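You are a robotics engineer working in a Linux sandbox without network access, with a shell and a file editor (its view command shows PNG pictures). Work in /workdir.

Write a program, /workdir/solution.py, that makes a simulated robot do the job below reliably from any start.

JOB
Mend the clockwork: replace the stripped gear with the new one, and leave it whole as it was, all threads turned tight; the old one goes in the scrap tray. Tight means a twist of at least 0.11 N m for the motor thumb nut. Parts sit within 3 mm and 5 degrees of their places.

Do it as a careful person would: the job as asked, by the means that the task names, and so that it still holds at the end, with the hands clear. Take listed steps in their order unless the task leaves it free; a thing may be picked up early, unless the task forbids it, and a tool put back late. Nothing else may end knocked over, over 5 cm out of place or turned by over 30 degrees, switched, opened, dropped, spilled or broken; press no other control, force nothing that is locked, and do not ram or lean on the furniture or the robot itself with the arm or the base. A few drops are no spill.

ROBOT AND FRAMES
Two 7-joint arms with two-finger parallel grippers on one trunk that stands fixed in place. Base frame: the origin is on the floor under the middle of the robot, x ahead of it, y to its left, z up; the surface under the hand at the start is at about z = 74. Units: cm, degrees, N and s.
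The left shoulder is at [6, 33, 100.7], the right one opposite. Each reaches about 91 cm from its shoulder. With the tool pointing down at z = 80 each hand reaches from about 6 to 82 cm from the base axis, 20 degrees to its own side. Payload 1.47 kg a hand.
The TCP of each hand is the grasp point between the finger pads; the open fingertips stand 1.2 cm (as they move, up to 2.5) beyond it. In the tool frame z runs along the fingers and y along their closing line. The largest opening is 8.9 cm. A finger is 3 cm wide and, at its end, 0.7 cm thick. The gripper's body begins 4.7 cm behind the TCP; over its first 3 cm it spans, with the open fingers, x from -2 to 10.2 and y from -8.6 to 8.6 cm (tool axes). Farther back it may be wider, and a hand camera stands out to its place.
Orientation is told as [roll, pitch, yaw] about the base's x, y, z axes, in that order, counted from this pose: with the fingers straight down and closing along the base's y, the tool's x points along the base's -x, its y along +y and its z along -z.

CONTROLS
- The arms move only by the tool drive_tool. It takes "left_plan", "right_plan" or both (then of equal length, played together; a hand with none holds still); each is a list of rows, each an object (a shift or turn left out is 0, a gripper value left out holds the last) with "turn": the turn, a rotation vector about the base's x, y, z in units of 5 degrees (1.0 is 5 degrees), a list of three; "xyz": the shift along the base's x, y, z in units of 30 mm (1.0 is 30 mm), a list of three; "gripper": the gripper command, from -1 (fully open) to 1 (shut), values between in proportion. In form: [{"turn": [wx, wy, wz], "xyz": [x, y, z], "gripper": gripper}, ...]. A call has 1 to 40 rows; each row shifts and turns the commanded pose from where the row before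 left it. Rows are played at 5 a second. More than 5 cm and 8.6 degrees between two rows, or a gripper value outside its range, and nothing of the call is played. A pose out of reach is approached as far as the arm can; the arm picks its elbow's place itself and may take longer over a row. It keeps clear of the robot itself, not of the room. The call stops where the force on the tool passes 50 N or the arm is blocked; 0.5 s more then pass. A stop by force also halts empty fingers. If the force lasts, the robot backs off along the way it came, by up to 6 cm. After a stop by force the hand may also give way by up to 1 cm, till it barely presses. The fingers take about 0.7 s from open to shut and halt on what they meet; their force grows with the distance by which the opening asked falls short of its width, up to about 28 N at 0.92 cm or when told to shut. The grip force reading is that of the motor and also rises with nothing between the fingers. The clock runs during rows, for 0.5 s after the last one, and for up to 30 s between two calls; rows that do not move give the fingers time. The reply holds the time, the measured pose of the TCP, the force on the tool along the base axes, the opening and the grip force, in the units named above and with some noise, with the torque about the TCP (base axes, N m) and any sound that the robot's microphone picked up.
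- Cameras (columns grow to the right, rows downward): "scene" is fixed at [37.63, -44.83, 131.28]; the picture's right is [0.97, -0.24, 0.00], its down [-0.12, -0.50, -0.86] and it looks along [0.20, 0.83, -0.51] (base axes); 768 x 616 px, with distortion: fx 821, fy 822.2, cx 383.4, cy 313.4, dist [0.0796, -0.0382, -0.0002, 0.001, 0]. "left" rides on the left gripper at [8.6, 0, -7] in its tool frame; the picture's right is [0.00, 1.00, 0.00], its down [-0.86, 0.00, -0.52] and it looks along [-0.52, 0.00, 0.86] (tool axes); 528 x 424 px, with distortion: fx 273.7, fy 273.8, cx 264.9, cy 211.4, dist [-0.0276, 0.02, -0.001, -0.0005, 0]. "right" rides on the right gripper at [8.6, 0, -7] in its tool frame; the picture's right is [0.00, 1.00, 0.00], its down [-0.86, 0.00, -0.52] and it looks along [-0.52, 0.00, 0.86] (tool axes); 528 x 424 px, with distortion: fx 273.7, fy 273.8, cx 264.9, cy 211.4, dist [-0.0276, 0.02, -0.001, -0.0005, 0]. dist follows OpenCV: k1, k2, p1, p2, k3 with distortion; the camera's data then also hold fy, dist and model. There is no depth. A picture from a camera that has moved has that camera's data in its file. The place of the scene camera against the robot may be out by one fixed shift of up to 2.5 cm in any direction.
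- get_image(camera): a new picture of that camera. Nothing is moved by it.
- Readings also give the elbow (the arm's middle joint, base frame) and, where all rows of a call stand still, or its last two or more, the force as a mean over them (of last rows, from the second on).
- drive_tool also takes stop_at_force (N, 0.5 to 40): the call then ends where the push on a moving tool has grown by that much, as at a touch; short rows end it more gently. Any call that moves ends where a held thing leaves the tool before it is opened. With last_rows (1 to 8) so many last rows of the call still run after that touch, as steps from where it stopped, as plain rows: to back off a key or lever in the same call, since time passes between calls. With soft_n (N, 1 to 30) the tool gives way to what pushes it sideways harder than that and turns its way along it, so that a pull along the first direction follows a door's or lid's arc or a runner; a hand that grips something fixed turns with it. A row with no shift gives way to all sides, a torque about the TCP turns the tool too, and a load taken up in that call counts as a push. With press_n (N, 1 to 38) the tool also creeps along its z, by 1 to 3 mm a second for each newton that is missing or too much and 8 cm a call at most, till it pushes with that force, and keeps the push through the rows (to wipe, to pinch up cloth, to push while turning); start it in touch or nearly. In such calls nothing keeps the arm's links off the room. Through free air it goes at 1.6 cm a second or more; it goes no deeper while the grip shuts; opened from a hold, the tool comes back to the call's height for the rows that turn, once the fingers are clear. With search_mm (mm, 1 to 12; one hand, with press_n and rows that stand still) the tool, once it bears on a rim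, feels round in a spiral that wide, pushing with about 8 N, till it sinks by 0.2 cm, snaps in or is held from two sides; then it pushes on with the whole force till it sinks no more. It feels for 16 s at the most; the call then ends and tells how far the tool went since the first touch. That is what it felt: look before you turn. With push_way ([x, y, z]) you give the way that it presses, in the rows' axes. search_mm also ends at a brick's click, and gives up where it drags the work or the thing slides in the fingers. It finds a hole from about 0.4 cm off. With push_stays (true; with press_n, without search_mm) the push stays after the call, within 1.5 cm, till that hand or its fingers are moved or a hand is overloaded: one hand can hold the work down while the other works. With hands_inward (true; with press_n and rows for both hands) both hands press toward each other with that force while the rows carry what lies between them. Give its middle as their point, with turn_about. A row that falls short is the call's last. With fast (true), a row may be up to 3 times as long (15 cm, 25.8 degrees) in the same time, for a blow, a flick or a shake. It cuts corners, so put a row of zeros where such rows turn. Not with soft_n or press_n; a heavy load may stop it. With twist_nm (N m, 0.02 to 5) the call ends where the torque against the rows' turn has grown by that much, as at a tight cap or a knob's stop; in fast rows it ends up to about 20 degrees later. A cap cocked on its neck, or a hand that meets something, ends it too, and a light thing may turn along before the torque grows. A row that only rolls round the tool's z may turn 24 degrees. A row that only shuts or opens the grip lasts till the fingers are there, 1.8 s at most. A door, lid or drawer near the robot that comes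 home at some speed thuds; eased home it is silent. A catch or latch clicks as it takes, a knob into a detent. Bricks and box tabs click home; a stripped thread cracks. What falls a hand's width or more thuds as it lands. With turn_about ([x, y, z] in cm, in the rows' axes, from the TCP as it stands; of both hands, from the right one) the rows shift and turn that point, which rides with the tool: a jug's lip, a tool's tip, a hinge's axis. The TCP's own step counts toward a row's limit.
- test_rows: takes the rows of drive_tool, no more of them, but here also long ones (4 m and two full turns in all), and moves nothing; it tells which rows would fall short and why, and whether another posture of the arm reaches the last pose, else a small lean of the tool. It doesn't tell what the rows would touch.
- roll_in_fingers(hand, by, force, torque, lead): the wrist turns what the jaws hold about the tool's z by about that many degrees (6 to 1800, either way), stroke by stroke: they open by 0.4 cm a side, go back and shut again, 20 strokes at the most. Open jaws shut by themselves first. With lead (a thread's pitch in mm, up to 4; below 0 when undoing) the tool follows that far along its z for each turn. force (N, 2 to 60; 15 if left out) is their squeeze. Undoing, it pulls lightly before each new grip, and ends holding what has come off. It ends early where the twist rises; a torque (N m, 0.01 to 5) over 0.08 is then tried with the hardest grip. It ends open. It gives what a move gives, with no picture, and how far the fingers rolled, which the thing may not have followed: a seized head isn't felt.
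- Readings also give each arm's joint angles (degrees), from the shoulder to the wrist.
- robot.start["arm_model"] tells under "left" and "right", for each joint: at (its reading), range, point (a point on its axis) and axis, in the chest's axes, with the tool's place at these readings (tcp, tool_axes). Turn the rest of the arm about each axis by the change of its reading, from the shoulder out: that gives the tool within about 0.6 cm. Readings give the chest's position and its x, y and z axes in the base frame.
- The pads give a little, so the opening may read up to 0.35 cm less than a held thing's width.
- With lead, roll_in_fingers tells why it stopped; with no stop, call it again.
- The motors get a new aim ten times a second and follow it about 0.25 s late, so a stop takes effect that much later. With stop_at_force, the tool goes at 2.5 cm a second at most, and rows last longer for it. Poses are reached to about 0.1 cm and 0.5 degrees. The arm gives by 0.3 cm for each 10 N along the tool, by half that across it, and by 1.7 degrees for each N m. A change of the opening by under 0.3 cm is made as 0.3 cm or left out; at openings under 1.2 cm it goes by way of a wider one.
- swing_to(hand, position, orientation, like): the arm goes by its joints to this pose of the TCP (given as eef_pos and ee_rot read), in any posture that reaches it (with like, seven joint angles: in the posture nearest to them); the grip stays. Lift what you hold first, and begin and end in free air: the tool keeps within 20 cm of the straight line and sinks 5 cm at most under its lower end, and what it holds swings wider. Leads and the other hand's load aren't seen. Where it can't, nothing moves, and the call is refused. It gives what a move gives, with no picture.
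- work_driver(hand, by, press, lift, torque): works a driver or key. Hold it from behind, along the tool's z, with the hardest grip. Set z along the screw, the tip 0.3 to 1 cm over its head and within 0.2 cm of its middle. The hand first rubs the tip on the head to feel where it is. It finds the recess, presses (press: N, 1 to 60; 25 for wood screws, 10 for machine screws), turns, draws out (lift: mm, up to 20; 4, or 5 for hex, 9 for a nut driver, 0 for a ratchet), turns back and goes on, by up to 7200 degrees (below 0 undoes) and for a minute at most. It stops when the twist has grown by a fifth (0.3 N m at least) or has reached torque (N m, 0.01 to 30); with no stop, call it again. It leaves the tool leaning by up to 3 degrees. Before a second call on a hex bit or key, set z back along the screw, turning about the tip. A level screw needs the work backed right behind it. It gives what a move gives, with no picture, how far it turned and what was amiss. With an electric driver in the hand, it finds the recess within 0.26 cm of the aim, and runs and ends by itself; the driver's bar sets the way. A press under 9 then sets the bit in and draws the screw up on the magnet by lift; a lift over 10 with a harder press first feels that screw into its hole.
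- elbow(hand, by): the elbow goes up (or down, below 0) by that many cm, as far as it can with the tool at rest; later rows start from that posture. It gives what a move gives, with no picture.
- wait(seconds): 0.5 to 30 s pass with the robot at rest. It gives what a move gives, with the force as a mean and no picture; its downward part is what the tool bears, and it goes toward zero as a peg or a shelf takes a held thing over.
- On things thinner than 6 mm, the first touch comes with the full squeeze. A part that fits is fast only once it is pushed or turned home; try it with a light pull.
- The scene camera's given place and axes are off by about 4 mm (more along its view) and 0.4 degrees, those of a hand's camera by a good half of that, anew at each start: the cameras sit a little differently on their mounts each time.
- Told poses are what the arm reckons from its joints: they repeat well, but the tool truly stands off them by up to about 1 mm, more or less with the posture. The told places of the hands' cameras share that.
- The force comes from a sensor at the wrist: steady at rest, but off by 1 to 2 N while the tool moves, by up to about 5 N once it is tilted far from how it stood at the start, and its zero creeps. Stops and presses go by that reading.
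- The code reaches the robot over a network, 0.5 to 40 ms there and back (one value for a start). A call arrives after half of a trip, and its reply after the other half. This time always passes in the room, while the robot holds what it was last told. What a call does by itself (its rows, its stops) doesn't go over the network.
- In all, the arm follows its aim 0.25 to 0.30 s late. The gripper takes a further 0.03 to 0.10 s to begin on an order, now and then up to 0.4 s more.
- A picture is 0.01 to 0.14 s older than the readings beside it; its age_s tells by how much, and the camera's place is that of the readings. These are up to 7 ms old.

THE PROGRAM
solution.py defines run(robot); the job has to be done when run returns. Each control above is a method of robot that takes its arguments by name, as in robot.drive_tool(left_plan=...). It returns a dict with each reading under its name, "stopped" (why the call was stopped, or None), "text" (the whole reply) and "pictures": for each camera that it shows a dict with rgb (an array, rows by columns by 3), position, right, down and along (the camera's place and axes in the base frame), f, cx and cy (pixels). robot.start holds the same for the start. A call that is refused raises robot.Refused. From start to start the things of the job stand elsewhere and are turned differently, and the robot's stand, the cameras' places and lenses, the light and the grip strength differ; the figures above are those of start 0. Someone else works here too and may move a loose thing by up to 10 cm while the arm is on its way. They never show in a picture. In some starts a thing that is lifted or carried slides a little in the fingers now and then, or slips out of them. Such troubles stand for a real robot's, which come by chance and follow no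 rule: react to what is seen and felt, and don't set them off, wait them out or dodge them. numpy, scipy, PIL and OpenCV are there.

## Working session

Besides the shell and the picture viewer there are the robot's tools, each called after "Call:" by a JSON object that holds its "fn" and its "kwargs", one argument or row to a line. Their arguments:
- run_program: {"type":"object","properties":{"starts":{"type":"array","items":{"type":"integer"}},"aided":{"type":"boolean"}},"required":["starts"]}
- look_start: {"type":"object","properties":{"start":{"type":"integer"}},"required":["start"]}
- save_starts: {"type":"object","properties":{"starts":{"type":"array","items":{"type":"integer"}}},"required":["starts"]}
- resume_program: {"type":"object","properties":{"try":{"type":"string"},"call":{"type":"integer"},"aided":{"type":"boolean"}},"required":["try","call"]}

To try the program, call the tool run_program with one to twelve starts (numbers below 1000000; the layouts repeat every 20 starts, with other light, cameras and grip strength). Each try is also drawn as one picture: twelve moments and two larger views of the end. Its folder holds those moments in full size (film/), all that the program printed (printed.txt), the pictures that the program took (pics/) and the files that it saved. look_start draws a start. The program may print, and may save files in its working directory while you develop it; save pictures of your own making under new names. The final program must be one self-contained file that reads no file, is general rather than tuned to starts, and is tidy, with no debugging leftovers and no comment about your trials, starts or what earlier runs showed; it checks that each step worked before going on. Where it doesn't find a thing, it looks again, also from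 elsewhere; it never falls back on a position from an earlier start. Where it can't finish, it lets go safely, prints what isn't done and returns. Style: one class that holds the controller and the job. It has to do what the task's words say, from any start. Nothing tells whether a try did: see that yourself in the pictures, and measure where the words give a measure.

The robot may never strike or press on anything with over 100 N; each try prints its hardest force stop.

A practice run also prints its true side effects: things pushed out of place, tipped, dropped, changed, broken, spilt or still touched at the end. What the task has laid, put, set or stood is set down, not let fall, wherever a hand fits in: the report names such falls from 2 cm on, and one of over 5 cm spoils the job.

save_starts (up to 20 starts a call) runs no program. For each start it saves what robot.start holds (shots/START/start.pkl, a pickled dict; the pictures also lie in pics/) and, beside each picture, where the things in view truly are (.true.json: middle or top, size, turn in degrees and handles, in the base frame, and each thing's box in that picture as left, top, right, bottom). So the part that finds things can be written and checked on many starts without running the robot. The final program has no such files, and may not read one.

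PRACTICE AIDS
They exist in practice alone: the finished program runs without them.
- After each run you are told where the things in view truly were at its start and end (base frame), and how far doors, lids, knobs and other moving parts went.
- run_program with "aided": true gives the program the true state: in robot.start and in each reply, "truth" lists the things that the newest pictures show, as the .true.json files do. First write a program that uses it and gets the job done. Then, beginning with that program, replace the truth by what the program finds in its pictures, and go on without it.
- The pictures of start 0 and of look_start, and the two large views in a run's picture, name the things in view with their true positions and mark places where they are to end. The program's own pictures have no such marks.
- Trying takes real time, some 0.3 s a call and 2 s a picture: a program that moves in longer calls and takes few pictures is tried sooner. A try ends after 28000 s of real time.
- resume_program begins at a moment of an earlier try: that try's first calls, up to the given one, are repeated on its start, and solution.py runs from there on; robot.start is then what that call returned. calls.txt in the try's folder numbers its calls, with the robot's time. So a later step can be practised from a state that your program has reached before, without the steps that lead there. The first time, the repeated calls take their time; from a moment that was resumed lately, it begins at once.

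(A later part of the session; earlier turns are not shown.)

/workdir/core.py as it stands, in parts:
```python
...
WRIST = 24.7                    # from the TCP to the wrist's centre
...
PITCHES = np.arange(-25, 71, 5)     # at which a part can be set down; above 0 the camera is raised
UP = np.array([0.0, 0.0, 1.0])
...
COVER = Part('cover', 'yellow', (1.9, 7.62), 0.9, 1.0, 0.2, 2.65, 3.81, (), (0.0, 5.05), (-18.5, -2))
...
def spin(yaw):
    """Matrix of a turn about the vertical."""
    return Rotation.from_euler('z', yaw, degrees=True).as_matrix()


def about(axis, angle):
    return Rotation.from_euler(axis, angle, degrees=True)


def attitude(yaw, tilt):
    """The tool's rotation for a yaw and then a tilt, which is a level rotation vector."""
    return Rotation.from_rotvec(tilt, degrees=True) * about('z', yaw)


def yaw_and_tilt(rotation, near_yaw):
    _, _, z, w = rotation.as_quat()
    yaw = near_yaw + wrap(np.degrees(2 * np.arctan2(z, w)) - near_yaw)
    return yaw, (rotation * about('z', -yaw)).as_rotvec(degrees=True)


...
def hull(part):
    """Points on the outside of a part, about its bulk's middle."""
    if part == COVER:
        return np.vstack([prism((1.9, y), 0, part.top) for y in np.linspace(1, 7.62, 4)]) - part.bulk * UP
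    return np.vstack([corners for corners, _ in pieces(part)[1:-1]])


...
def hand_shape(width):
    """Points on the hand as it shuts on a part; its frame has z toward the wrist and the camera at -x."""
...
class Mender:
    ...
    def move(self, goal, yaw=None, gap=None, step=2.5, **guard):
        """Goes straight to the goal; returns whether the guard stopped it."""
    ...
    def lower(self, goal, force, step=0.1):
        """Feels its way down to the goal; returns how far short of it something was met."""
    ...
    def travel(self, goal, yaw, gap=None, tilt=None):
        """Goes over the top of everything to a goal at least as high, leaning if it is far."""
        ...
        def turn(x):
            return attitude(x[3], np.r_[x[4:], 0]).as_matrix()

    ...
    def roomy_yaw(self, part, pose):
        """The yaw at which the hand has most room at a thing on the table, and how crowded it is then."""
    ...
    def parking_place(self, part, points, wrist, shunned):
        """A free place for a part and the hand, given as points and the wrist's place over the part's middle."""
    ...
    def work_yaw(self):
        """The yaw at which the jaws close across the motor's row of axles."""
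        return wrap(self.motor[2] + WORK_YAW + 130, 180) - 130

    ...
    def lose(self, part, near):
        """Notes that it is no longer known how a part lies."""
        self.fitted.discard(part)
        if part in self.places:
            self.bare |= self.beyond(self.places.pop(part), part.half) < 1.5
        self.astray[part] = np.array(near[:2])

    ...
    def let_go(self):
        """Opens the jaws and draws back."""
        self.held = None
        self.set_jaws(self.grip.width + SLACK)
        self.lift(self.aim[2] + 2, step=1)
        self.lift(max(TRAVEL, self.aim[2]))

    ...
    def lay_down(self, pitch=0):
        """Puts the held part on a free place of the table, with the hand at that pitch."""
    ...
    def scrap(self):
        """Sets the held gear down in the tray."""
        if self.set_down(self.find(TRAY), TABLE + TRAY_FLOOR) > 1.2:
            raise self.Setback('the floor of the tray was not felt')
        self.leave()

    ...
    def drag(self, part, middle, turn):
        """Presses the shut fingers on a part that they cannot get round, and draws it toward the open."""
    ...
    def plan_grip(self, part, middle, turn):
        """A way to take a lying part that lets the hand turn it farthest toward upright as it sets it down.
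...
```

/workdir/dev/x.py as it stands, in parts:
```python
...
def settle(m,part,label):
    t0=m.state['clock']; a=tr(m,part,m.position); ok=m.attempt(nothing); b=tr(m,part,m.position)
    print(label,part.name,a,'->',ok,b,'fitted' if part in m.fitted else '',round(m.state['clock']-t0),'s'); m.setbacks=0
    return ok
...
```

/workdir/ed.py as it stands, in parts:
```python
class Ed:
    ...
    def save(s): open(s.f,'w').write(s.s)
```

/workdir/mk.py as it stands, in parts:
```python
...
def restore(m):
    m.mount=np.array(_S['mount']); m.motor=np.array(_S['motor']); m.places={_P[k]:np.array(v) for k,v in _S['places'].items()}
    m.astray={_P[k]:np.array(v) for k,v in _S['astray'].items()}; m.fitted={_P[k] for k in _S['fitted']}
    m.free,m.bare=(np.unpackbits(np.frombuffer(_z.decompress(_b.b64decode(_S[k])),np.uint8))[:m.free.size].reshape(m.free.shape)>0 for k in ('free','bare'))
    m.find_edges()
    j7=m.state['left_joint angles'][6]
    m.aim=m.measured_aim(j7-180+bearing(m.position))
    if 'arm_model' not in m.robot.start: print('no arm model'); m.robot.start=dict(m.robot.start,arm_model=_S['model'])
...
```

```bash
cd /workdir && sed -n 900,1200p core.py
```

```text
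        middle = (point(pose, foot + part.bulk) - self.position) @ spin(self.yaw)
        turn = about('z', 90 if wrap(pose[2] - self.yaw) > 0 else -90)
        self.close_on(part, Grip(part.width, middle * [1, 0, 1], turn))

    def close_on(self, part, grip):
        self.unloaded = self.force[2]
        self.set_jaws(grip.width - SLACK)
        if abs(self.gap - grip.width) > 0.3:
            gap = self.gap
            self.lose(part, self.position)
            self.set_jaws(max(gap, grip.width) + SLACK)
            raise self.Setback(f'the jaws shut to {gap} cm on the {part.name}')
        self.held, self.grip = part, grip

    def let_go(self):
        """Opens the jaws and draws back."""
        self.held = None
        self.set_jaws(self.grip.width + SLACK)
        self.lift(self.aim[2] + 2, step=1)
        self.lift(max(TRAVEL, self.aim[2]))

    def draw_up(self, height):
        """Lifts the held part slowly; puts it back and returns False if it drags something along."""
        start, rest = self.aim[2], min(self.force[2], self.unloaded)
        for goal in (start + 0.3, start + 0.8, height):
            self.lift(max(goal, self.aim[2]), step=0.3)
            if rest - self.force[2] > 2.0:
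                self.lift(start, step=0.3)
                return False
        self.fitted.discard(self.held)
        return True

    def take_seated(self, part, yaw=None):
        """Grasps a part where it sits on the motor."""
        view = self.approach(part, yaw, part.width + SLACK)
        pose, foot = self.seat(part)
        if not self.seated(view, part) and not self.setbacks:
            self.lose(part, pose)
            raise self.Setback(f'the {part.name} is not seen in its seat')
        self.grasp(part, pose, foot)

    def lift_off(self, part):
        """Draws a part straight up off its axle or studs."""
        self.take_seated(part)
        if not self.draw_up(TABLE + (PIN_HEIGHT if part == COVER else AXLE_HEIGHT) + part.grasp + 0.4):
            self.let_go()
            raise self.Setback(f'the {part.name} sticks')

    def stroke_yaws(self, nut):
        """The yaws between which the wrist works a nut, the lower one first."""
        middle = bearing(self.seat(nut)[0]) - 180 + 10
        return middle - STROKE / 2, middle + STROKE / 2

    def regrip(self, yaw, height):
        """Lets go of a nut on its thread and takes it again at another yaw."""
        nut, self.held = self.held, None
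        rise = {'xyz': [0, 0, (height - self.aim[2]) / 3]}
        self.aim[2] = height
        self.roll(yaw - self.yaw, before=[jaws(nut.width + 0.75)], after=[rise, STILL])
        self.close_on(nut, self.grip)

    def unscrew(self, nut):
        """Turns a nut off its stud and lifts it."""
        low, high = self.stroke_yaws(nut)
        self.take_seated(nut, low)
        clear, may_be_loose = TABLE + PIN_HEIGHT + nut.grasp + 0.4, nut not in self.tight
        self.tight.discard(nut)
        for stroke in range(1, 19):
            if may_be_loose and self.draw_up(clear):
                return
            self.roll(high - low)
            rise = stroke * STROKE_LEAD
            if rise > THREAD_LENGTH and self.draw_up(clear):
                return
            self.regrip(low, self.seat(nut)[1] + nut.grasp + min(rise, THREAD_LENGTH))
        self.let_go()
        raise self.Setback(f'the {nut.name} does not come off')

    def in_tray(self, place, margin=0.0):
        return TRAY in self.places and self.beyond(self.places[TRAY], TRAY.half)[self.cell_of(place)] < -margin

    def handy(self, part, pose):
        """Whether the upright hand can take a part that stands at the pose."""
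        return np.linalg.norm(pose[:2] - SHOULDER) < UPRIGHT_REACH and self.roomy_yaw(part, pose)[1] < 0.15

    def pick_up(self, part):
        """Takes a part that stands on the table."""
        pose = self.find(part)
        if not self.setbacks and not self.handy(part, pose):
            self.lose(part, pose)
            raise self.Setback(f'the {part.name} stands in an awkward place')
        self.travel(np.r_[self.grasp_point(part, pose)[:2], TRAVEL], self.roomy_yaw(part, pose)[0])
        self.grasp(part, pose, TABLE)
        self.free |= self.beyond(self.places.pop(part), part.half) < 1.5
        self.lift(self.aim[2] + 1.5, step=0.5)

    def load(self, rotation):
        """Points on the held part and on the hand, from the part's middle, with the hand so rotated."""
        part = self.grip.turn.apply(hull(self.held))
        return rotation.apply(np.vstack([part, hand_shape(self.grip.width) - self.grip.middle]))

    def set_down(self, spot, floor):
        """Lowers the held part at a spot till it touches; returns how far above the floor that is."""
        rotation = attitude(self.yaw, self.lean)
        goal = np.r_[spot[:2], floor - self.load(rotation)[:, 2].min()] - rotation.apply(self.grip.middle)
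        self.move(np.r_[goal[:2], self.aim[2]])
        self.move(goal + 2.6 * UP)
        early = self.lower(goal - 0.5 * UP, 3, step=0.2) - 0.5
        self.note('set down', round(early, 2))
        return early

    def leave(self):
        """Lets go of a part that has been set down, and notes where it is."""
        if self.held in self.astray:
            self.astray[self.held] = self.position[:2] + self.rotation.apply(self.grip.middle)[:2]
        else:
            self.places[self.held] = self.held_pose()
        self.let_go()

    def lay_down(self, pitch=0):
        """Puts the held part on a free place of the table, with the hand at that pitch."""
        part, yaw, tried, earlier = self.held, self.work_yaw(), [], np.inf
        tilt = pitch * spin(yaw)[:, 1]
        rotation = attitude(yaw, tilt)
        points = self.load(rotation)
        for _ in range(4):
            spot = self.parking_place(part, points - points[:, 2].min() * UP, WRIST * rotation.apply(UP), tried)
            goal = np.r_[(spot - rotation.apply(self.grip.middle))[:2], TRAVEL]
            self.travel(goal, yaw)
            if pitch:
                self.travel(goal, yaw, tilt=tilt)
            early = self.set_down(spot, TABLE)
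            if early > -0.45 and (early < 0.85 or abs(early - earlier) < 0.15):
                self.leave()
                return
            tried.append(spot)
            earlier = early
        raise self.Setback(f'no place was found for the {part.name}')

    def put_back(self):
        """Lays down a part that does not fit as it is held, to be looked at afresh."""
        self.lose(self.held, self.position)
        self.lay_down()

    def scrap(self):
        """Sets the held gear down in the tray."""
        if self.set_down(self.find(TRAY), TABLE + TRAY_FLOOR) > 1.2:
            raise self.Setback('the floor of the tray was not felt')
        self.leave()

    def offer(self):
        """Lowers the held part over its axle or studs, into its seat or onto the start of its thread."""
        part = self.held
        yaw = self.work_yaw()
        if part == COVER:
            yaw = wrap(self.yaw + self.motor[2] - self.held_pose()[2] + 200) - 200
        self.approach(part, yaw)
        hover = TABLE + (AXLE_HEIGHT if part in (GOVERNOR, NEW_GEAR) else PIN_HEIGHT) + part.grasp + 0.9
        self.move(np.r_[self.grasp_point(part, self.seat(part)[0])[:2], TRAVEL], yaw)
        self.lift(hover)
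        view = self.look()
        found = self.in_hand(view)
        if found is None:
            self.put_back()
            raise self.Setback(f'the {part.name} has shifted in the fingers')
        if not self.measure_motor(view) and part != COVER:
            raise self.Setback('the motor could not be measured')
        (pose, foot), (seat, seat_foot) = found, self.seat(part)
        turn = wrap(seat[2] - pose[2])
        goal = point(seat, seat_foot) + spin(turn) @ (self.position - point(pose, foot))
        self.move(np.r_[goal[:2], hover - 0.6], self.yaw + turn)
        self.note('offer', part.name, goal.round(2), (self.position - goal).round(2), round(turn, 2))
        rest = THREAD_LENGTH * (part in NUTS)
        self.lower(goal + (rest - 0.15) * UP, 4)
        self.note('short', round(self.position[2] - goal[2] - rest, 2), self.force)
        if self.position[2] - goal[2] > rest + 0.25:
            self.lift(hover, step=0.4)
            self.put_back()
            raise self.Setback(f'the {part.name} does not go into its seat')
        self.fitted.add(part)

    def run_down(self):
        """Turns the held nut down its thread till it bears on something; returns by how much."""
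        nut = self.held
        low, high = self.stroke_yaws(nut)
        seated_height = self.seat(nut)[1] + nut.grasp
        rise, turned = self.position[2] - seated_height, 0
        while turned < 10 * 360:
            start = self.yaw
            stopped = self.roll(low - start, 24 if turned < 5 * 360 and not self.setbacks else 12, twist_nm=0.09)
            turned += start - self.yaw
            if stopped:
                twists = [self.twist]
                for _ in range(2):
                    self.roll(-4)
                    twists.append(self.twist)
                self.note('stop at', round(turned), twists)
                if max(twists) > 0.07:
                    return turned
            if self.yaw < low + 15:
                self.regrip(high, seated_height + max(rise - turned / STROKE * STROKE_LEAD, 0))
        if self.draw_up(TABLE + PIN_HEIGHT + nut.grasp + 0.4):
            self.put_back()
        raise self.Setback(f'the {nut.name} does not take its thread')

    def tighten(self):
        """Turns the held nut on in small steps till it is tight, and lets go of it."""
        nut, most, motor_yaw = self.held, 0.0, self.motor[2]
        self.regrip(self.stroke_yaws(nut)[1], self.seat(nut)[1] + nut.grasp)
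        for step in range(1, 55):
            self.roll(-4)
            most = max(most, self.twist)
            if most >= TIGHT:
                break
            if step % 6 == 0 and self.measure_motor(self.look()) and abs(self.motor[2] - motor_yaw) > 5:
                break
        self.note('tight', most, step)
        self.let_go()
        if most < TIGHT_ENOUGH:
            raise self.Setback(f'the {nut.name} took only {most} N m')
        self.tight.add(nut)

    # ------------------------------------------------- parts that have fallen

    def circle(self, part, site):
        """Looks at a site from all sides that have room; returns the views."""
        yaws = [bearing(site) - 180 + angle for angle in (135, 55, -25, -105)]
        if abs(self.yaw - yaws[-1]) < abs(self.yaw - yaws[0]):
            yaws.reverse()
        views = []
        for yaw in yaws:
            goal = point(np.r_[site, yaw], TRAVEL, -2)
            if self.crowding(goal + hand_shape(FULL_GAP - SLACK) @ spin(yaw).T, part, 0.5) < 0.1:
                self.travel(goal, yaw, FULL_GAP)
                views.append(self.look(overwrite=False))
        any(self.measure_motor(view) for view in views)
        return views

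    def evidence(self, view, part, level=np.inf):
        """Where a picture has the part's colour, and where a bore's darkness: from -1 to 1, and 0 if in doubt.

        Things that stand higher than the level may hide the part.
        """
        hue_low, hue_high, least, _ = COLOURS[part.colour]
        hue, saturation, value = np.moveaxis(view['hsv'], 2, 0)
        akin = (hue > hue_low - 5) & (hue < hue_high + 8) & ((self.colour(view, 'yellow') == 0) | (part == COVER))
        likeness = np.where(akin, (saturation - max(0.75 * least, 0.2)) / 0.1, -1)
        darkness = cv2.morphologyEx(np.log(value), cv2.MORPH_BLACKHAT, np.ones((13, 13))) / 0.3 - 1
        colour, doubt = likeness.copy(), view['hand'].copy()
        for pose, half, low, high, other in self.solids(part):
            body = self.silhouette(view, pose, np.add(half, 0.15), low - 0.1, high + 0.1)
            if other in ('brass', 'brown'):
                doubt |= body & (likeness > 0)
            elif other:
                colour[body] = np.where(self.colour(view, other), -1, np.maximum(likeness, 0))[body]
            if other == 'yellow':
                doubt |= body & (likeness > 0) & ~self.silhouette(view, pose, np.subtract(half, 0.15), high, high)
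            if high > level:
                doubt |= self.silhouette(view, pose, np.add(half, 0.1), max(low, level), high) & (colour < 0)
        return np.clip(np.dstack([colour, darkness]), -1, 1) * ~doubt[..., None]

    def may_lie(self, points):
        """Whether a part can have come to lie at these points, rather than another thing having stood there."""
        room = self.bare | (self.beyond(self.motor, (7, 8.2)) < 1.5)
        for part, pose in self.places.items():
            room |= self.beyond(pose, part.half) < 1.5
        return room[self.cell_of(points)]

    def scan(self, views, part, site, shunned):
        """Where the views best agree on a blob of the part's colour and size: the score and the point."""
        def blob(points):
            distance = outside(points, part.half[:1])
            return (shares(distance < 0) - shares(np.abs(distance - 0.85) < 0.35)) / len(views)

        def allowed(spots):
            apart = [np.linalg.norm(spots[..., :2] - other[:2], axis=2) > 1.5 for other in shunned]
            return np.all([self.may_lie(spots), *apart], axis=0)
        layers = [(view, np.maximum(self.evidence(view, part)[..., 0], 0), blob) for view in views]
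        heights = TABLE + np.arange(0.7, 9, 0.7)
        results = [self.match(layers, np.r_[site, z], 20, 4, allowed=allowed) for z in heights]
        best = int(np.argmax([score for score, _ in results]))
        return results[best][0], np.r_[results[best][1][:2], heights[best]]

    def fit_outline(self, views, part, guess):
        """Fits the part's outline to the views: how well it agrees, its bulk's middle and its rotation."""
        size, shapes = part.half[-1], pieces(part)
        span = 2 * size + 1.2
        step, patches = span / 64, []
        in_the_open = all(outside((guess - point(pose, 0)) @ spin(pose[2]), half) > 0
                          for pose, half, *_ in self.solids(part))
        for view in views:
            place = self.camera(view)[0]
            distance = np.linalg.norm(guess - place)
            axes = Rotation.align_vectors([guess - place], [UP])[0].as_matrix()
            sheet = (guess + grid(span, span, step) @ axes.T).transpose(1, 0, 2)
            patches.append((place, axes, distance, self.sample(view, self.evidence(view, part, guess[2]), sheet)))

        def overlap(middle, turn):
            placed = [(middle + corners @ turn.T, paint) for corners, paint in shapes]
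            total = area = 0
            for place, axes, distance, evidence in patches:
```

```bash
cd /workdir && sed -n 1200,1490p core.py; cat dev/util.py dev/inject.py dev/tail.py mk.py ed.py
```

```text
            for place, axes, distance, evidence in patches:
                painted = np.zeros(evidence.shape[:2], np.uint8)
                for corners, paint in placed[::1 if turn[:, 2] @ (place - middle) > 0 else -1]:
                    local = (corners - place) @ axes
                    outline = np.int32(16 * (64 + local[:, :2] * distance / local[:, 2:] / step))
                    cv2.fillConvexPoly(painted, cv2.convexHull(outline), paint, shift=4)
                colour, bore = evidence[painted == 1, 0], evidence[painted == 2, 1]
                total += colour.sum() + 3 * bore.sum()
                area += np.abs(colour).sum() + 3 * np.abs(bore).sum()
            lowest = min(corners[:, 2].min() for corners, _ in placed) - TABLE
            unlikely = max(-0.1 - lowest, 0) + 0.1 * np.clip(lowest - 0.2, 0, 1) * in_the_open
            total -= area * unlikely
            return total, total / max(area, 1)

        def refine(middle, turn):
            best = overlap(middle, turn)
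            for stride in 0.4 * 0.5 ** np.arange(6):
                moves = [(size * way[:3], Rotation.from_rotvec(way[3:]).as_matrix())
                         for way in stride * np.vstack([np.eye(6), -np.eye(6)])]
                before = None
                while best != before:
                    before = best
                    for shift, twist in moves:
                        trial = overlap(middle + turn @ shift, turn @ twist)
                        if trial > best:
                            best, middle, turn = trial, middle + turn @ shift, turn @ twist
            return best, middle, Rotation.from_matrix(turn)
        starts = [(0, 0), (0, 180)] + [(yaw + tilt, tilt) for tilt in (45, 90, 135) for yaw in range(0, 360, 60)]
        if part == COVER:
            starts = [(yaw, 0) for yaw in range(0, 360, 30)] + [(yaw, 180) for yaw in range(0, 180, 30)]
        fits = [refine(guess, about('ZY', start).as_matrix()) for start in starts]
        (_, agreement), middle, turn = max(fits, key=lambda fit: fit[0])
        self.note('fits', [(round(f[0][0]), round(np.degrees(np.arccos(np.clip(f[2].apply(UP)[2], -1, 1))))) for f in sorted(fits, key=lambda fit: -fit[0][0])[:9]])
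        return agreement, middle, turn

    def refine_cover(self, views, middle, turn):
        """Makes the cover's pose exact by its holes, where they can be seen."""
        rise = (COVER.top - COVER.bulk) * UP
        fits = [self.fit_holes(view, COVER.colour, COVER_HOLES, middle + turn.apply(rise), *yaw_and_tilt(turn, 0))
                for view in views]
        fits = [fit for fit in fits if fit is not None]
        self.note('cover fits', np.array(fits))
        if fits:
            fit = np.median(fits, axis=0)
            turn = attitude(fit[3], np.r_[fit[4:], 0])
            middle = fit[:3] - turn.apply(rise)
        return middle, turn

    def locate(self, part):
        """Searches for a part that may lie anyhow; returns its bulk's middle and its rotation."""
        shunned = []
        for site in [self.astray[part]] + [self.motor[:2] + offset for offset in SEARCH_SITES]:
            views = self.circle(part, site)
            for _ in range(3 if len(views) > 1 else 0):
                score, guess = self.scan(views, part, site, shunned)
                self.note('scan', round(score, 2), guess)
                if score < 0.08:
                    break
                if np.linalg.norm(guess[:2] - site) > 5 + 4 * (part == COVER):
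                    site = guess[:2]
                    views = self.circle(part, site) or views
                    continue
                agreement, middle, turn = self.fit_outline(views, part, guess)
                self.note('outline', round(agreement, 2), middle, turn.apply(UP))
                if agreement > 0.5 and self.may_lie(middle):
                    holes_up = part == COVER and turn.apply(UP)[2] > 0.5
                    return self.refine_cover(views, middle, turn) if holes_up else (middle, turn)
                shunned.append(guess)
        raise self.Setback(f'the {part.name} was not found')

    def drag(self, part, middle, turn):
        """Presses the shut fingers on a part that they cannot get round, and draws it toward the open."""
        body = middle + turn.apply(hull(part))
        paths = np.array([np.linspace(0, DRAG, 9)[:, None, None] * spin(angle)[:, 0] for angle in range(0, 360, 15)])
        blocked, near = (self.crowding(body + 0.3 * UP + paths, part, margin) for margin in (0, 3))
        path = paths[np.argmin(3 * blocked.sum(1) + near.sum(1))]
        top = body[body[:, 2] > body[:, 2].max() - 0.4].mean(0) + fingertip(0) * UP
        yaws = bearing(top) - 180 + np.arange(*WRIST_RANGE, 15)
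        crowding = self.crowding(np.array([top + path + hand_shape(0) @ spin(yaw).T for yaw in yaws]), part, 0.5)
        aslant = np.array([abs(path[-1, 0] @ spin(yaw)[:, 1]) for yaw in yaws])
        yaw = yaws[np.argmin(crowding.max(1) + 0.03 * aslant + 0.001 * np.abs(yaws - self.yaw))]
        self.note('drag', path[-1, 0], top, yaw, crowding.max(1).min())
        self.travel(np.r_[top[:2], TRAVEL], yaw, 0)
        self.lower(top - 1.2 * UP, 3, step=0.25)
        self.move(self.aim[:3] - 0.15 * UP)
        self.move(self.aim[:3] + path[-1, 0], step=0.4, stop_at_force=10)
        self.astray[part] = middle[:2] + path[-1, 0, :2]

    def plan_grip(self, part, middle, turn):
        """A way to take a lying part that lets the hand turn it farthest toward upright as it sets it down.

        Returns how crowded the hand is at the part, its rotation there, the grip, and its pitch for setting down.
        """
        width = 2 * part.half[0]
        hand, body, tip = hand_shape(width), hull(part), fingertip(width)
        holds = np.array([[x, 0, depth - tip] for x in np.linspace(-1.1, 1.1, 12) for depth in np.arange(0.35, 1.2, 0.1)])
        shallow = 2 * np.maximum(0.7 - tip - holds[:, 2], 0) ** 2 + 0.15 * holds[:, 0] ** 2
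        if part == COVER:
            frames = [turn * about('z', angle) for angle in (-90, 90)]
        else:
            x, y, z = turn.apply(UP)
            turn = about('ZY', np.degrees([np.arctan2(y, x), np.arctan2(np.hypot(x, y), z)]))
            frames = [turn * about('z', angle) for angle in range(0, 360, 15)]
            frames = [frame for frame in frames if abs(frame.apply([0, 1, 0])[2]) < 0.27]
        plans = []
        for frame in frames:
            for angle in range(-180, 180, 5):
                rotation = frame * about('y', -angle)
                yaw, tilt = yaw_and_tilt(rotation, bearing(middle) - 160)
                lean = 27 + 25 * (part == COVER)
                if np.linalg.norm(tilt) > lean or not WRIST_RANGE[0] < wrist_angle(middle, yaw) < WRIST_RANGE[1]:
                    continue
                in_hand = rotation.inv() * turn
                reach = np.linalg.norm((middle + WRIST * rotation.apply(UP))[:2] - SHOULDER)
                lows = [(about('y', pitch).apply(hand)[:, 2].min() - about('y', pitch).apply(holds)[:, 2]
                         - (about('y', pitch) * in_hand).apply(body)[:, 2].min()) for pitch in PITCHES]
                costs = 0.02 * (part != OLD_GEAR) * np.abs(wrap(angle + PITCHES))[:, None]
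                costs = costs + 4 * np.maximum(0.05 - np.array(lows), 0)
                costs += shallow + max(reach - UPRIGHT_REACH, 0) + 0.002 * (np.abs(PITCHES)[:, None] + np.linalg.norm(tilt))
                plans.append((rotation, in_hand, costs))
        if not plans:
            return np.inf, None, None, None
        points = np.array([middle + rotation.apply(hand) - rotation.apply(holds)[:, None] for rotation, _, _ in plans])
        crowding = self.crowding(points - 0.12 * UP, part, 0.15)
        costs = np.array([costs for _, _, costs in plans]) + 8 * crowding[:, None]
        costs += 0.25 * max(self.setbacks - 1, 0) * np.random.default_rng(self.setbacks).random((len(plans), 1, 1))
        for best in np.argsort(costs.min((1, 2)))[:30]:
            rotation, in_hand, _ = plans[best]
            if self.posture(middle, *yaw_and_tilt(rotation, bearing(middle) - 160))[6] > WRIST_RANGE[0]:
                break
        pitch, hold = np.unravel_index(costs[best].argmin(), costs[best].shape)
        self.note('plan', round(costs[best].min(), 2), round(crowding[best, hold], 2), yaw_and_tilt(rotation, -180), holds[hold] + tip * UP, PITCHES[pitch], (about('y', PITCHES[pitch]) * in_hand).apply(UP))
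        return crowding[best, hold], rotation, Grip(width, holds[hold], in_hand), PITCHES[pitch]

    def turn_up(self, part, middle, turn):
        """Takes a lying part and sets it down as nearly upright as one grip allows; the stripped gear as it is."""
        rotation, grip, pitch = self.plan_grip(part, middle, turn)
        goal = middle - rotation.apply(grip.middle)
        yaw, tilt = yaw_and_tilt(rotation, bearing(middle) - 160)
        self.travel(np.r_[goal[:2], TRAVEL], yaw, grip.width + SLACK)
        self.travel(np.r_[goal[:2], TRAVEL], yaw, tilt=tilt)
        if self.lower(goal, 5, step=0.4) > 0.3:
            raise self.Setback(f'the fingers met something on their way to the {part.name}')
        self.close_on(part, grip)
        if not self.draw_up(min(goal[2] + 3, TRAVEL)):
            self.let_go()
            raise self.Setback(f'the {part.name} is caught')
        if part == OLD_GEAR:
            self.scrap()
        else:
            self.lay_down(pitch)

    def recover(self, part):
        """Gets a part that is astray to stand upright on the table, unless it is where it belongs."""
        if self.held:
            self.lay_down()
        for regrips in range(8):
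            middle, turn = self.locate(part)
            yaw, tilt = yaw_and_tilt(turn, 0)
            pose, foot = np.r_[middle[:2], yaw * (part == COVER)], middle[2] - part.bulk
            self.free |= self.on_table & (self.beyond(pose, part.half) < 2)
            seat, seat_foot = self.seat(part)
            slant, most = np.linalg.norm(tilt), 4 if part == COVER else 15
            standing = slant < most and foot < TABLE + 0.6 and not self.in_tray(middle)
            if (min(slant, 180 - slant) < most and np.linalg.norm(pose[:2] - seat[:2]) < 0.4
                    and -0.3 < foot - seat_foot < 0.3 + THREAD_LENGTH * (part in NUTS)
                    and (part != COVER or abs(wrap(yaw - seat[2])) < 5)):
                self.fitted.add(part)
            elif part == OLD_GEAR and self.in_tray(middle, 1.5):
                self.places[part] = pose
            elif standing and self.handy(part, pose) and (regrips or self.setbacks < 3):
                self.places[part] = pose
            else:
                self.astray[part] = middle[:2]
                self.turn_up(part, middle, turn)
                continue
            del self.astray[part]
            return
        raise self.Setback(f'the {part.name} could not be stood up')

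    # ------------------------------------------------------------------ the job

    def remove(self, part):
        """Takes a part off the motor and parks it; the stripped gear goes into the tray."""
        if part in NUTS and part in self.fitted:
            self.unscrew(part)
        elif part in self.fitted:
            self.lift_off(part)
        elif part == OLD_GEAR and not self.held and not self.in_tray(self.places[part]):
            self.pick_up(part)
        if self.held == OLD_GEAR:
            self.scrap()
        elif self.held:
            self.lay_down()

    def fit(self, part):
        """Puts a gear, the governor or the cover into its seat."""
        if part in self.fitted:
            return
        if not self.held:
            self.pick_up(part)
        self.offer()
        self.let_go()
        self.check_seat(part)

    def check_seat(self, part):
        if not self.seated(self.approach(part), part):
            self.lose(part, self.seat(part)[0])
            raise self.Setback(f'the {part.name} is not seen in its seat')

    def screw_on(self, nut):
        """Sets a nut on its stud and turns it tight."""
        fresh = nut not in self.fitted
        if fresh:
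            if not self.held:
                self.pick_up(nut)
            self.offer()
        else:
            self.take_seated(nut)
        if self.run_down() < 4 * 360 and fresh:
            self.let_go()
            self.remove(nut)
            raise self.Setback(f'the {nut.name} jammed before it was down')
        self.tighten()
        self.check_seat(nut)

    def check_tray(self, gear):
        """Sees to it that the gear is in the tray at the end."""
        if self.setbacks:
            self.remove(gear)
        tray = self.find(TRAY)
        if self.spot(self.view, gear, tray, 3.5, TABLE + TRAY_FLOOR) is None:
            self.lose(gear, tray)
            raise self.Setback(f'the {gear.name} is not seen in the tray')

    def back_off(self):
        """Brings the hand up out of the work after a setback."""
        way_back = self.way_back
        self.free_elbow()
        if way_back is not None:
            self.lean = way_back[4:]
            self.move(way_back[:3], way_back[3], step=1)
        if self.held in self.fitted:
            self.let_go()
        elif not self.held and self.grip and self.gap < self.grip.width + 0.5:
            self.set_jaws(self.grip.width + SLACK)
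        self.lift(max(TRAVEL, self.aim[2]), step=1)

    def attempt(self, step, *arguments):
        """Does a step, and again after each setback; returns whether it worked."""
        for self.setbacks in range(ATTEMPTS):
            try:
                if self.setbacks:
                    self.back_off()
                for part in list(self.astray):
                    self.recover(part)
                step(*arguments)
                return True
            except (self.Setback, self.robot.Refused) as setback:
                print(setback)
                self.note('SETBACK', setback)
        return False

    def withdraw(self):
        """Puts down what the hand still holds, and takes it clear of the work."""
        try:
            self.back_off()
            if self.held:
                self.lay_down()
            self.lift(TRAVEL + 8)
        except (self.Setback, self.robot.Refused) as setback:
            print(setback)

    def run(self):
        self.park_right_arm()
        steps = [('find the motor', self.survey)]
        steps += [(f'take off the {part.name}', self.remove, part) for part in (*NUTS, COVER, GOVERNOR, OLD_GEAR)]
        steps += [(f'fit the {part.name}', self.fit, part) for part in (NEW_GEAR, GOVERNOR, COVER)]
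        steps += [(f'tighten the {nut.name}', self.screw_on, nut) for nut in NUTS]
        steps += [('see the stripped gear in the tray', self.check_tray, OLD_GEAR)]
        while steps and self.attempt(*steps[0][1:]):
            steps.pop(0)
        self.withdraw()
        print('Not done: ' + '; '.join(step[0] for step in steps) if steps else 'The clockwork is mended.')


def run(robot):
    Mender(robot).run()
NAMES={NUT_A:'thumb nut',NUT_B:'thumb nut',COVER:'cover',GOVERNOR:'governor',NEW_GEAR:'new gear',OLD_GEAR:'stripped'}
def tr(m,part,near):
    ts=[t for t in m.robot.get_image(camera='left')['truth'] if NAMES[part] in t['name'] and 'centre' in t]
    t=min(ts,key=lambda t:np.linalg.norm(np.array(t['centre'][:2])-near[:2])) if ts else None
    m.note('TRUTH',part.name,t and (t['centre'],t['tilt']))
    return t and (t['centre'],t['tilt'])
def nothing(): pass
def settle(m,part,label):
    t0=m.state['clock']; a=tr(m,part,m.position); ok=m.attempt(nothing); b=tr(m,part,m.position)
    print(label,part.name,a,'->',ok,b,'fitted' if part in m.fitted else '',round(m.state['clock']-t0),'s'); m.setbacks=0
    return ok
def drop(m,part,x,y,z,yaw=-90,pitch=0):
    m.setbacks=0
    if not m.held: m.attempt(m.pick_up,part)
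    m.travel(np.array([x,y,max(z,TRAVEL)]),yaw); m.lean=pitch*spin(yaw)[:,1]; m.move(m.aim[:3]); m.lift(z,stop_at_force=4)
    m.held=None; m.lose(part,m.position); m.set_jaws(part.width+SLACK); m.robot.wait(seconds=2); m.lift(TRAVEL+1)
    m.travel(m.aim[:3].copy(),yaw)
    return settle(m,part,'drop %s'%((round(x-m.motor[0],1),round(y-m.motor[1],1),z,yaw,pitch),))
ATTEMPTS=4
def MAIN(m, carries=None, count=3):
    """Test harness: opens the jaws at random moments of a carry, as a stand-in for a slip."""
    rng=np.random.default_rng(int(abs(m.robot.start['left_eef_pos'][0]*1000+m.robot.start['left_eef_pos'][1]*77))+SEED)
    todo=set(rng.choice(10,count,replace=False)); real=m.robot.__getattr__('drive_tool')
    st=dict(n=-1,part=None,left=None,seen=[])
    def drive_tool(**k):
        rows=k.get('left_plan'); part=m.held
        if part and rows and any(np.abs(r.get('xyz',[0,0,0])).max()>0.02 for r in rows) and not m.astray and not k.get('stop_at_force') and (part not in NUTS or part not in m.fitted or m.aim[2]>TABLE+9.9):
            key=(part,NEW_GEAR in m.fitted or part==NEW_GEAR)
            if key not in st['seen']:
                st['seen'].append(key); st['left']=rng.integers(4) if len(st['seen'])-1 in todo else None
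            if st['left'] is not None:
                st['left']-=1
                if st['left']<0:
                    st['left']=None; cut=int(rng.integers(1,len(rows)+1))
                    real(left_plan=rows[:cut]); real(left_plan=[jaws(m.grip.width+0.8)]); m.robot.wait(seconds=0.5)
                    o=real(left_plan=[STILL]); o['stopped']='the held thing left the tool'
                    print('INJECT',part.name,'at',(np.array(o['left_eef_pos'])-point(m.motor,TABLE)).round(1),'refit' if key[1] else '')
                    return o
        return real(**k)
    m.robot.drive_tool=drive_tool
    m.run()
SEED=2


import pickle as _pk, traceback as _tb, inspect as _in
class _Proxy:
    def __init__(s, r): s.r = r; s.start = r.start; s.Refused = r.Refused; s.n = 0; s.k = 0; s.f = open('log.txt', 'w', buffering=1); s.m = None
    def who(s): return '/'.join([f.function for f in _in.stack(0)[2:9] if f.function not in ('drive', 'look', 'attempt', 'run', 'call', '<module>')][:3])
    def __getattr__(s, name):
        def call(**k):
            o = getattr(s.r, name)(**k); s.k += 1
            if name == 'get_image':
                s.n += 1; m = s.m
                d = dict(o, state={a: b for a, b in m.state.items() if a not in ('pictures', 'truth')}, mount=m.mount, motor=m.motor, held=m.held and m.held.name, aim=m.aim.copy(), free=np.packbits(m.free), places={p.name: v for p, v in m.places.items()}, bare=np.packbits(m.bare), fitted=[p.name for p in m.fitted], astray={p.name: v for p, v in m.astray.items()}, grip=m.grip and (m.grip.width, m.grip.middle, m.grip.turn.as_quat()), setbacks=m.setbacks)
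                _pk.dump(d, open('%03d_%s.pkl' % (s.n, s.who().replace('/', '-')), 'wb'))
                print('#%d PIC %d %s' % (s.k, s.n, s.who()), file=s.f)
            else:
                print('#%d %s %.1f' % (s.k, s.who(), o['clock']), o['left_eef_pos'], o['left_ee_rot'], 'F', o['left_ft_force'], 'T', o['left_ft_torque'][2], 'g', o['left_finger_gap'], o['left_finger_force'], 'el', round(o['left_elbow'][1]), 'j7', round(o['left_joint angles'][6]), (o['stopped'] or '')[:170], o.get('heard', ''), file=s.f)
            return o
        return call
class _Dev(Mender):
    def note(s, *w): print('   >', *w, file=s.robot.f)
def run(robot):
    np.set_printoptions(precision=3, suppress=True, linewidth=200)
    p = _Proxy(robot); m = p.m = _Dev(p)
    try: MAIN(m)
    except Exception: _tb.print_exc(file=p.f); print(_tb.format_exc()[-600:])
def MAIN(m): m.run()
import sys,pickle,base64,zlib,numpy as np
# mk.py exp.py state.pkl : solution = core + tail + restore + exp
src=open('core.py').read()+open('dev/tail.py').read()
if len(sys.argv)>2:
    o=pickle.load(open(sys.argv[2],'rb'))
    pk=lambda a: base64.b64encode(zlib.compress(a.tobytes())).decode()
    lst=lambda d:{k:list(map(float,v)) for k,v in d.items()}
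    st=int(sys.argv[2].split('start')[1].split('/')[0])
    am=pickle.load(open('shots/%d/start.pkl'%(st%20),'rb'))['arm_model']
    d=dict(mount=list(map(float,o['mount'])),motor=list(map(float,o['motor'])),places=lst(o['places']),free=pk(o['free']),bare=pk(o.get('bare',o['free'])),fitted=o.get('fitted',[]),astray=lst(o.get('astray',{})),model=am)
    src+='''
import base64 as _b, zlib as _z
_S=%r
_P={p.name:p for p in (NUT_A,NUT_B,COVER,GOVERNOR,NEW_GEAR,OLD_GEAR,TRAY)}
def restore(m):
    m.mount=np.array(_S['mount']); m.motor=np.array(_S['motor']); m.places={_P[k]:np.array(v) for k,v in _S['places'].items()}
    m.astray={_P[k]:np.array(v) for k,v in _S['astray'].items()}; m.fitted={_P[k] for k in _S['fitted']}
    m.free,m.bare=(np.unpackbits(np.frombuffer(_z.decompress(_b.b64decode(_S[k])),np.uint8))[:m.free.size].reshape(m.free.shape)>0 for k in ('free','bare'))
    m.find_edges()
    j7=m.state['left_joint angles'][6]
    m.aim=m.measured_aim(j7-180+bearing(m.position))
    if 'arm_model' not in m.robot.start: print('no arm model'); m.robot.start=dict(m.robot.start,arm_model=_S['model'])
'''%d
if len(sys.argv)>1: src+=open(sys.argv[1]).read()
open('solution.py','w').write(src)
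class Ed:
    def __init__(s,f='core.py'): s.f=f; s.s=open(f).read()
    def __call__(s,a,b,n=1):
        assert s.s.count(a)==n,(a,s.s.count(a))
        s.s=s.s.replace(a,b)
    def save(s): open(s.f,'w').write(s.s)
```

```bash
cd /workdir && cp core.py core_v4.py && python3 - <<'EOF'
from ed import Ed
rep=Ed()
rep("""COVER_GRIP = -1.2               # y of the grip on the cover, clear of the winder
""","""COVER_GRIP = -1.2               # y of the grip on the cover, clear of the winder
END_GRIP = 6.0                  # from its middle to the grip by which it is turned over
""")
rep("""def fingertip(gap):""",'''def overturned(part, turn):
    return part == COVER and turn.apply(UP)[2] < 0


def fingertip(gap):''')
rep("""                    holes_up = part == COVER and turn.apply(UP)[2] > 0.5
""","""                    holes_up = part == COVER and not overturned(part, turn)
""")
rep("""        if part == COVER:
            frames = [turn * about('z', angle) for angle in (-90, 90)]
        else:
""","""        angles = range(-180, 180, 5)
        if overturned(part, turn):
            frames = [turn * about('YZ', (180, angle)) for angle in (-90, 90)]
            holds, angles = holds + [END_GRIP, 0, part.top - 2 * part.bulk], (0,)
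        elif part == COVER:
            frames = [turn * about('z', angle) for angle in (-90, 90)]
        else:
""")
rep("""            for angle in range(-180, 180, 5):
                rotation = frame""","""            for angle in angles:
                rotation = frame""")
rep('''    def turn_up(self, part, middle, turn):
        """Takes a lying part and sets it down as nearly upright as one grip allows; the stripped gear as it is."""
        rotation, grip, pitch = self.plan_grip(part, middle, turn)
        goal''','''    def turn_over(self):
        """Stands the overturned cover, held by one end, on its other end and lays it down on its right side."""
        yaw, length, hold = self.work_yaw(), COVER.half[1] + END_GRIP, self.grip.middle - [END_GRIP, 0, 0]
        ahead, aside, _ = spin(yaw).T
        rotation = attitude(yaw, PITCHES[-1] * aside)
        hand = rotation.apply(hand_shape(self.grip.width) - hold) + END_GRIP * ahead + 2 * UP
        cover = about('z', yaw + 90).apply(hull(COVER) + COVER.bulk * UP)
        spot = self.parking_place(COVER, np.vstack([cover, hand]), END_GRIP * ahead + WRIST * rotation.apply(UP), ())
        end = spot - COVER.half[1] * ahead
        self.travel(end + (length + 3) * UP, yaw)
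        self.travel(end + (length + 3) * UP, yaw, tilt=90 * aside)
        self.lower(end + (length - 1) * UP, 3, step=0.3)
        end = self.position + self.rotation.apply(hold) - length * UP
        for slope in np.linspace(80, 10, 8):
            self.lean = (PITCHES[-1] + (90 - PITCHES[-1]) * slope / 90) * aside
            pivot = end + length * (np.cos(np.radians(slope)) * ahead + np.sin(np.radians(slope)) * UP)
            self.move(pivot - attitude(yaw, self.lean).apply(hold), step=0.5, stop_at_force=12)
        self.astray[COVER] = spot[:2]
        self.let_go()

    def turn_up(self, part, middle, rotation, grip, pitch):
        """Takes a lying part and sets it down as nearly upright as one grip allows; the stripped gear as it is."""
        goal''')
rep("""            self.scrap()
        else:
            self.lay_down(pitch)
""","""            self.scrap()
        elif overturned(part, grip.turn):
            self.turn_over()
        else:
            self.lay_down(pitch)
""")
rep("""            yaw, tilt = yaw_and_tilt(turn, 0)
            pose, foot = np.r_[middle[:2], yaw * (part == COVER)], middle[2] - part.bulk
""","""            _, along, axis = turn.as_matrix().T
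            yaw, slant = np.degrees([np.arctan2(-along[0], along[1]), np.arctan2(np.hypot(*axis[:2]), axis[2])])
            pose, foot = np.r_[middle[:2], yaw * (part == COVER)], middle[2] - part.bulk
""")
rep("""            slant, most = np.linalg.norm(tilt), 4 if part == COVER else 15
""","""            most = 4 if part == COVER else 15
""")
rep("""                self.turn_up(part, middle, turn)
                continue
""","""                crowding, *plan = self.plan_grip(part, middle, turn)
                if crowding > (TIGHT_SPOT if regrips % 4 < 3 else 9) or (self.setbacks > 3 and not regrips):
                    self.drag(part, middle, turn)
                else:
                    self.turn_up(part, middle, *plan)
                continue
""")
rep("""DRAG = 4.0                      # how far a part is drawn out of a tight spot
""","""TIGHT_SPOT = 0.15               # the crowding from which the fingers have no room at a part
DRAG = 4.0                      # how far a part is drawn out of such a spot
""")
rep("self.roomy_yaw(part, pose)[1] < 0.15","self.roomy_yaw(part, pose)[1] < TIGHT_SPOT")
rep.save()
EOF
ls runs/026_start18 | head -60; grep -n "#29[0-9] \|#30[0-9] " runs/026_start18/log.txt | cut -c1-220; ls dev
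```

```text
001_find_motor-survey-MAIN.pkl
002_calibrate-survey-MAIN.pkl
003_calibrate-survey-MAIN.pkl
004_calibrate-survey-MAIN.pkl
005_calibrate-survey-MAIN.pkl
006_calibrate-survey-MAIN.pkl
007_survey-MAIN.pkl
008_survey-MAIN.pkl
009_approach-take_seated-unscrew.pkl
010_circle-locate-recover.pkl
011_circle-locate-recover.pkl
012_circle-locate-recover.pkl
013_circle-locate-recover.pkl
014_approach-take_seated-unscrew.pkl
015_approach-take_seated-lift_off.pkl
016_circle-locate-recover.pkl
017_circle-locate-recover.pkl
018_circle-locate-recover.pkl
019_circle-locate-recover.pkl
020_approach-take_seated-lift_off.pkl
021_circle-locate-recover.pkl
022_circle-locate-recover.pkl
023_circle-locate-recover.pkl
024_circle-locate-recover.pkl
025_approach-take_seated-lift_off.pkl
026_circle-locate-recover.pkl
027_circle-locate-recover.pkl
028_circle-locate-recover.pkl
029_circle-locate-recover.pkl
030_approach-take_seated-lift_off.pkl
031_find-scrap-remove.pkl
032_find-pick_up-fit.pkl
033_approach-offer-fit.pkl
034_offer-fit-MAIN.pkl
035_approach-check_seat-fit.pkl
036_find-pick_up-fit.pkl
037_approach-offer-fit.pkl
038_offer-fit-MAIN.pkl
039_approach-check_seat-fit.pkl
040_find-pick_up-fit.pkl
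041_approach-offer-fit.pkl
042_offer-fit-MAIN.pkl
043_find-pick_up-fit.pkl
044_approach-offer-fit.pkl
045_offer-fit-MAIN.pkl
046_find-pick_up-fit.pkl
047_approach-offer-fit.pkl
048_offer-fit-MAIN.pkl
049_find-pick_up-fit.pkl
050_approach-offer-fit.pkl
051_offer-fit-MAIN.pkl
052_find-pick_up-fit.pkl
053_approach-offer-fit.pkl
054_offer-fit-MAIN.pkl
055_find-pick_up-fit.pkl
056_approach-offer-fit.pkl
057_offer-fit-MAIN.pkl
058_find-pick_up-fit.pkl
059_approach-offer-fit.pkl
060_offer-fit-MAIN.pkl
329:#290 PIC 37 approach/offer/fit
330:#291 drive_tool/move/offer 470.0 [55.3, 8.24, 84.74] [-0.1, 0.3, -90.0] F [0.5, -0.6, 0.1] T 0.0 g 2.6 27.3 el 12 j7 87  
331:#292 PIC 38 offer/fit/MAIN
333:#293 drive_tool/move/offer 471.1 [55.24, 8.21, 84.16] [-0.1, 0.3, -90.0] F [0.4, -1.0, -0.1] T -0.01 g 2.6 28.1 el 11 j7 87  
335:#294 drive_tool/move/lower 477.4 [55.28, 8.25, 81.49] [-0.1, 0.3, -90.0] F [-0.5, -0.2, 3.1] T 0.0 g 2.6 27.8 el 11 j7 86  
337:#295 drive_tool/set_jaws/let_go 478.4 [55.22, 8.24, 81.35] [-0.1, 0.3, -90.0] F [0.2, -0.3, 0.1] T 0.0 g 3.8 0.0 el 11 j7 86  
338:#296 drive_tool/move/lift 479.6 [55.26, 8.24, 83.34] [-0.1, 0.3, -90.0] F [0.4, -0.6, 0.5] T 0.0 g 3.8 0.0 el 11 j7 87  
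339:#297 drive_tool/move/lift 480.7 [55.21, 8.24, 86.53] [0.0, 0.3, -90.0] F [-0.2, -1.0, 0.4] T 0.0 g 3.8 0.1 el 12 j7 88  
340:#298 drive_tool/move/cross 481.7 [55.21, 8.23, 86.5] [-0.1, 0.3, -90.0] F [-0.1, -0.9, 0.4] T 0.0 g 3.8 0.0 el 12 j7 88  
341:#299 PIC 39 approach/check_seat/fit
343:#300 drive_tool/move/cross 484.0 [39.89, 10.04, 86.48] [-0.2, 0.1, -101.9] F [0.4, -0.8, 0.4] T 0.0 g 5.0 0.0 el 18 j7 82  
344:#301 drive_tool/move/cross 484.9 [38.07, 10.23, 86.48] [-0.2, 0.0, -103.1] F [0.3, -0.7, 0.0] T 0.01 g 5.0 0.0 el 18 j7 81  
345:#302 PIC 40 find/pick_up/fit
347:#303 drive_tool/move/cross 486.2 [38.18, 10.64, 86.48] [-0.3, 0.0, -103.1] F [0.5, -0.7, 0.4] T 0.0 g 5.0 0.0 el 18 j7 81  
348:#304 drive_tool/move/grasp 487.8 [38.21, 10.71, 78.79] [-0.3, 0.1, -103.1] F [0.3, -0.7, -0.2] T 0.0 g 5.0 0.1 el 16 j7 76  
349:#305 drive_tool/move/lower 490.3 [38.21, 10.66, 76.63] [-0.3, 0.1, -103.1] F [0.3, -0.8, -0.3] T 0.0 g 4.96 0.0 el 15 j7 74  
350:#306 drive_tool/set_jaws/close_on 491.3 [38.21, 10.66, 76.63] [-0.2, 0.0, -103.1] F [0.3, -0.8, -0.4] T 0.01 g 3.8 27.5 el 15 j7 74  
351:#307 drive_tool/move/lift 492.6 [38.24, 10.64, 78.14] [-0.3, 0.1, -103.1] F [0.5, -0.7, -0.5] T 0.0 g 3.8 28.4 el 16 j7 76  
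352:#308 drive_tool/move/lift 494.2 [38.19, 10.66, 86.59] [-0.3, 0.1, -103.1] F [0.4, -0.7, -0.3] T -0.01 g 3.8 28.4 el 19 j7 81  
353:#309 drive_tool/move/cross 497.6 [48.12, 10.49, 86.48] [-0.1, 0.2, 160.2] F [0.0, -0.9, 0.0] T -0.01 g 3.8 27.7 el 22 j7 -7  
e1.py
e2.py
e20.py
e3.py
e30.py
e4.py
inject.py
tail.py
util.py
x.py
```

```bash
cd /workdir && cat > dev/e31.py <<'EOF'
def MAIN(m):
    restore(m); m.tight=set(); m.lose(COVER, m.places[COVER])
    settle(m,COVER,'overturned')
EOF
cat dev/util.py dev/e31.py > dev/x.py; python3 mk.py dev/x.py runs/026_start18/040_*.pkl
```

```text
(no output)
```

Call:
{"fn": "resume_program", "kwargs": {
  "try": "026_start18",
  "call": 302,
  "aided": true
}}

```text
start 18: the program ran to its end; ended at 559 s after 46 calls; force stops 0; side effects: none; picture: runs/030_start18/film.png
truly, at the start (base frame, cm): red spring barrel middle [59.1, 14.2, 77.5], turned -90.0 degrees; steel double gear middle [55.3, 14.2, 78.5], turned -90.0 degrees; new gear middle [57.8, 40.1, 75.1], turned -40.0 degrees; green governor middle [55.3, 8.3, 79.0], turned -90.0 degrees; yellow motor cover middle [55.3, 11.6, 79.6], turned -90.0 degrees; motor winder middle [59.1, 14.2, 80.5], turned -90.0 degrees; motor thumb nut middle [55.3, 17.8, 80.8], turned -90.0 degrees; motor thumb nut middle [55.3, 5.4, 80.8], turned -90.0 degrees; stripped gear middle [55.3, 11.2, 78.8], turned -90.0 degrees; scrap tray top [41.8, 27.0, 74.4], turned -90.0 degrees; motor base middle [55.3, 11.6, 77.7], turned -90.0 degrees; green boiler middle [45.8, -17.7, 76.3], turned -90.0 degrees; boiler collar middle [53.3, -14.5, 74.4], turned -90.0 degrees; scrap tray middle [41.8, 27.0, 75.1], turned -90.0 degrees; red buffer beam middle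 [37.8, -14.0, 74.5], turned -90.0 degrees; red wheelset middle [62.3, -15.9, 76.6], turned -90.0 degrees
truly, at the end (base frame, cm): red spring barrel middle [59.1, 14.2, 77.5], turned -90.0 degrees; steel double gear middle [55.3, 14.2, 78.5], turned -90.0 degrees; new gear middle [55.2, 11.1, 78.8], turned 96.0 degrees; green governor middle [55.3, 8.2, 79.0], turned -84.0 degrees; yellow motor cover middle [37.9, 8.8, 74.5], turned 92.0 degrees; motor winder middle [59.0, 14.2, 80.5], turned -90.0 degrees; motor thumb nut middle [47.3, -2.5, 74.6], turned 116.0 degrees; motor thumb nut middle [54.3, -2.4, 74.6], turned 133.0 degrees; stripped gear middle [41.9, 27.2, 75.5], turned -76.0 degrees; scrap tray top [41.8, 27.0, 74.4], turned -90.0 degrees; scrap tray middle [41.8, 27.0, 75.1], turned -90.0 degrees; motor base middle [55.2, 11.6, 77.7], turned -90.0 degrees; red buffer beam middle [37.8, -14.0, 74.5], turned -90.0 degrees; green boiler middle [45.8, -17.7, 76.3], turned -90.0 degrees; engine frame middle [40.3, -46.5, 78.5], turned -90.0 degrees; boiler collar middle [53.3, -14.5, 74.4], turned -90.0 degrees
overturned cover ([37.9, 9.1, 74.5], 180) -> True ([37.9, 8.8, 74.5], 0)  71 s
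```

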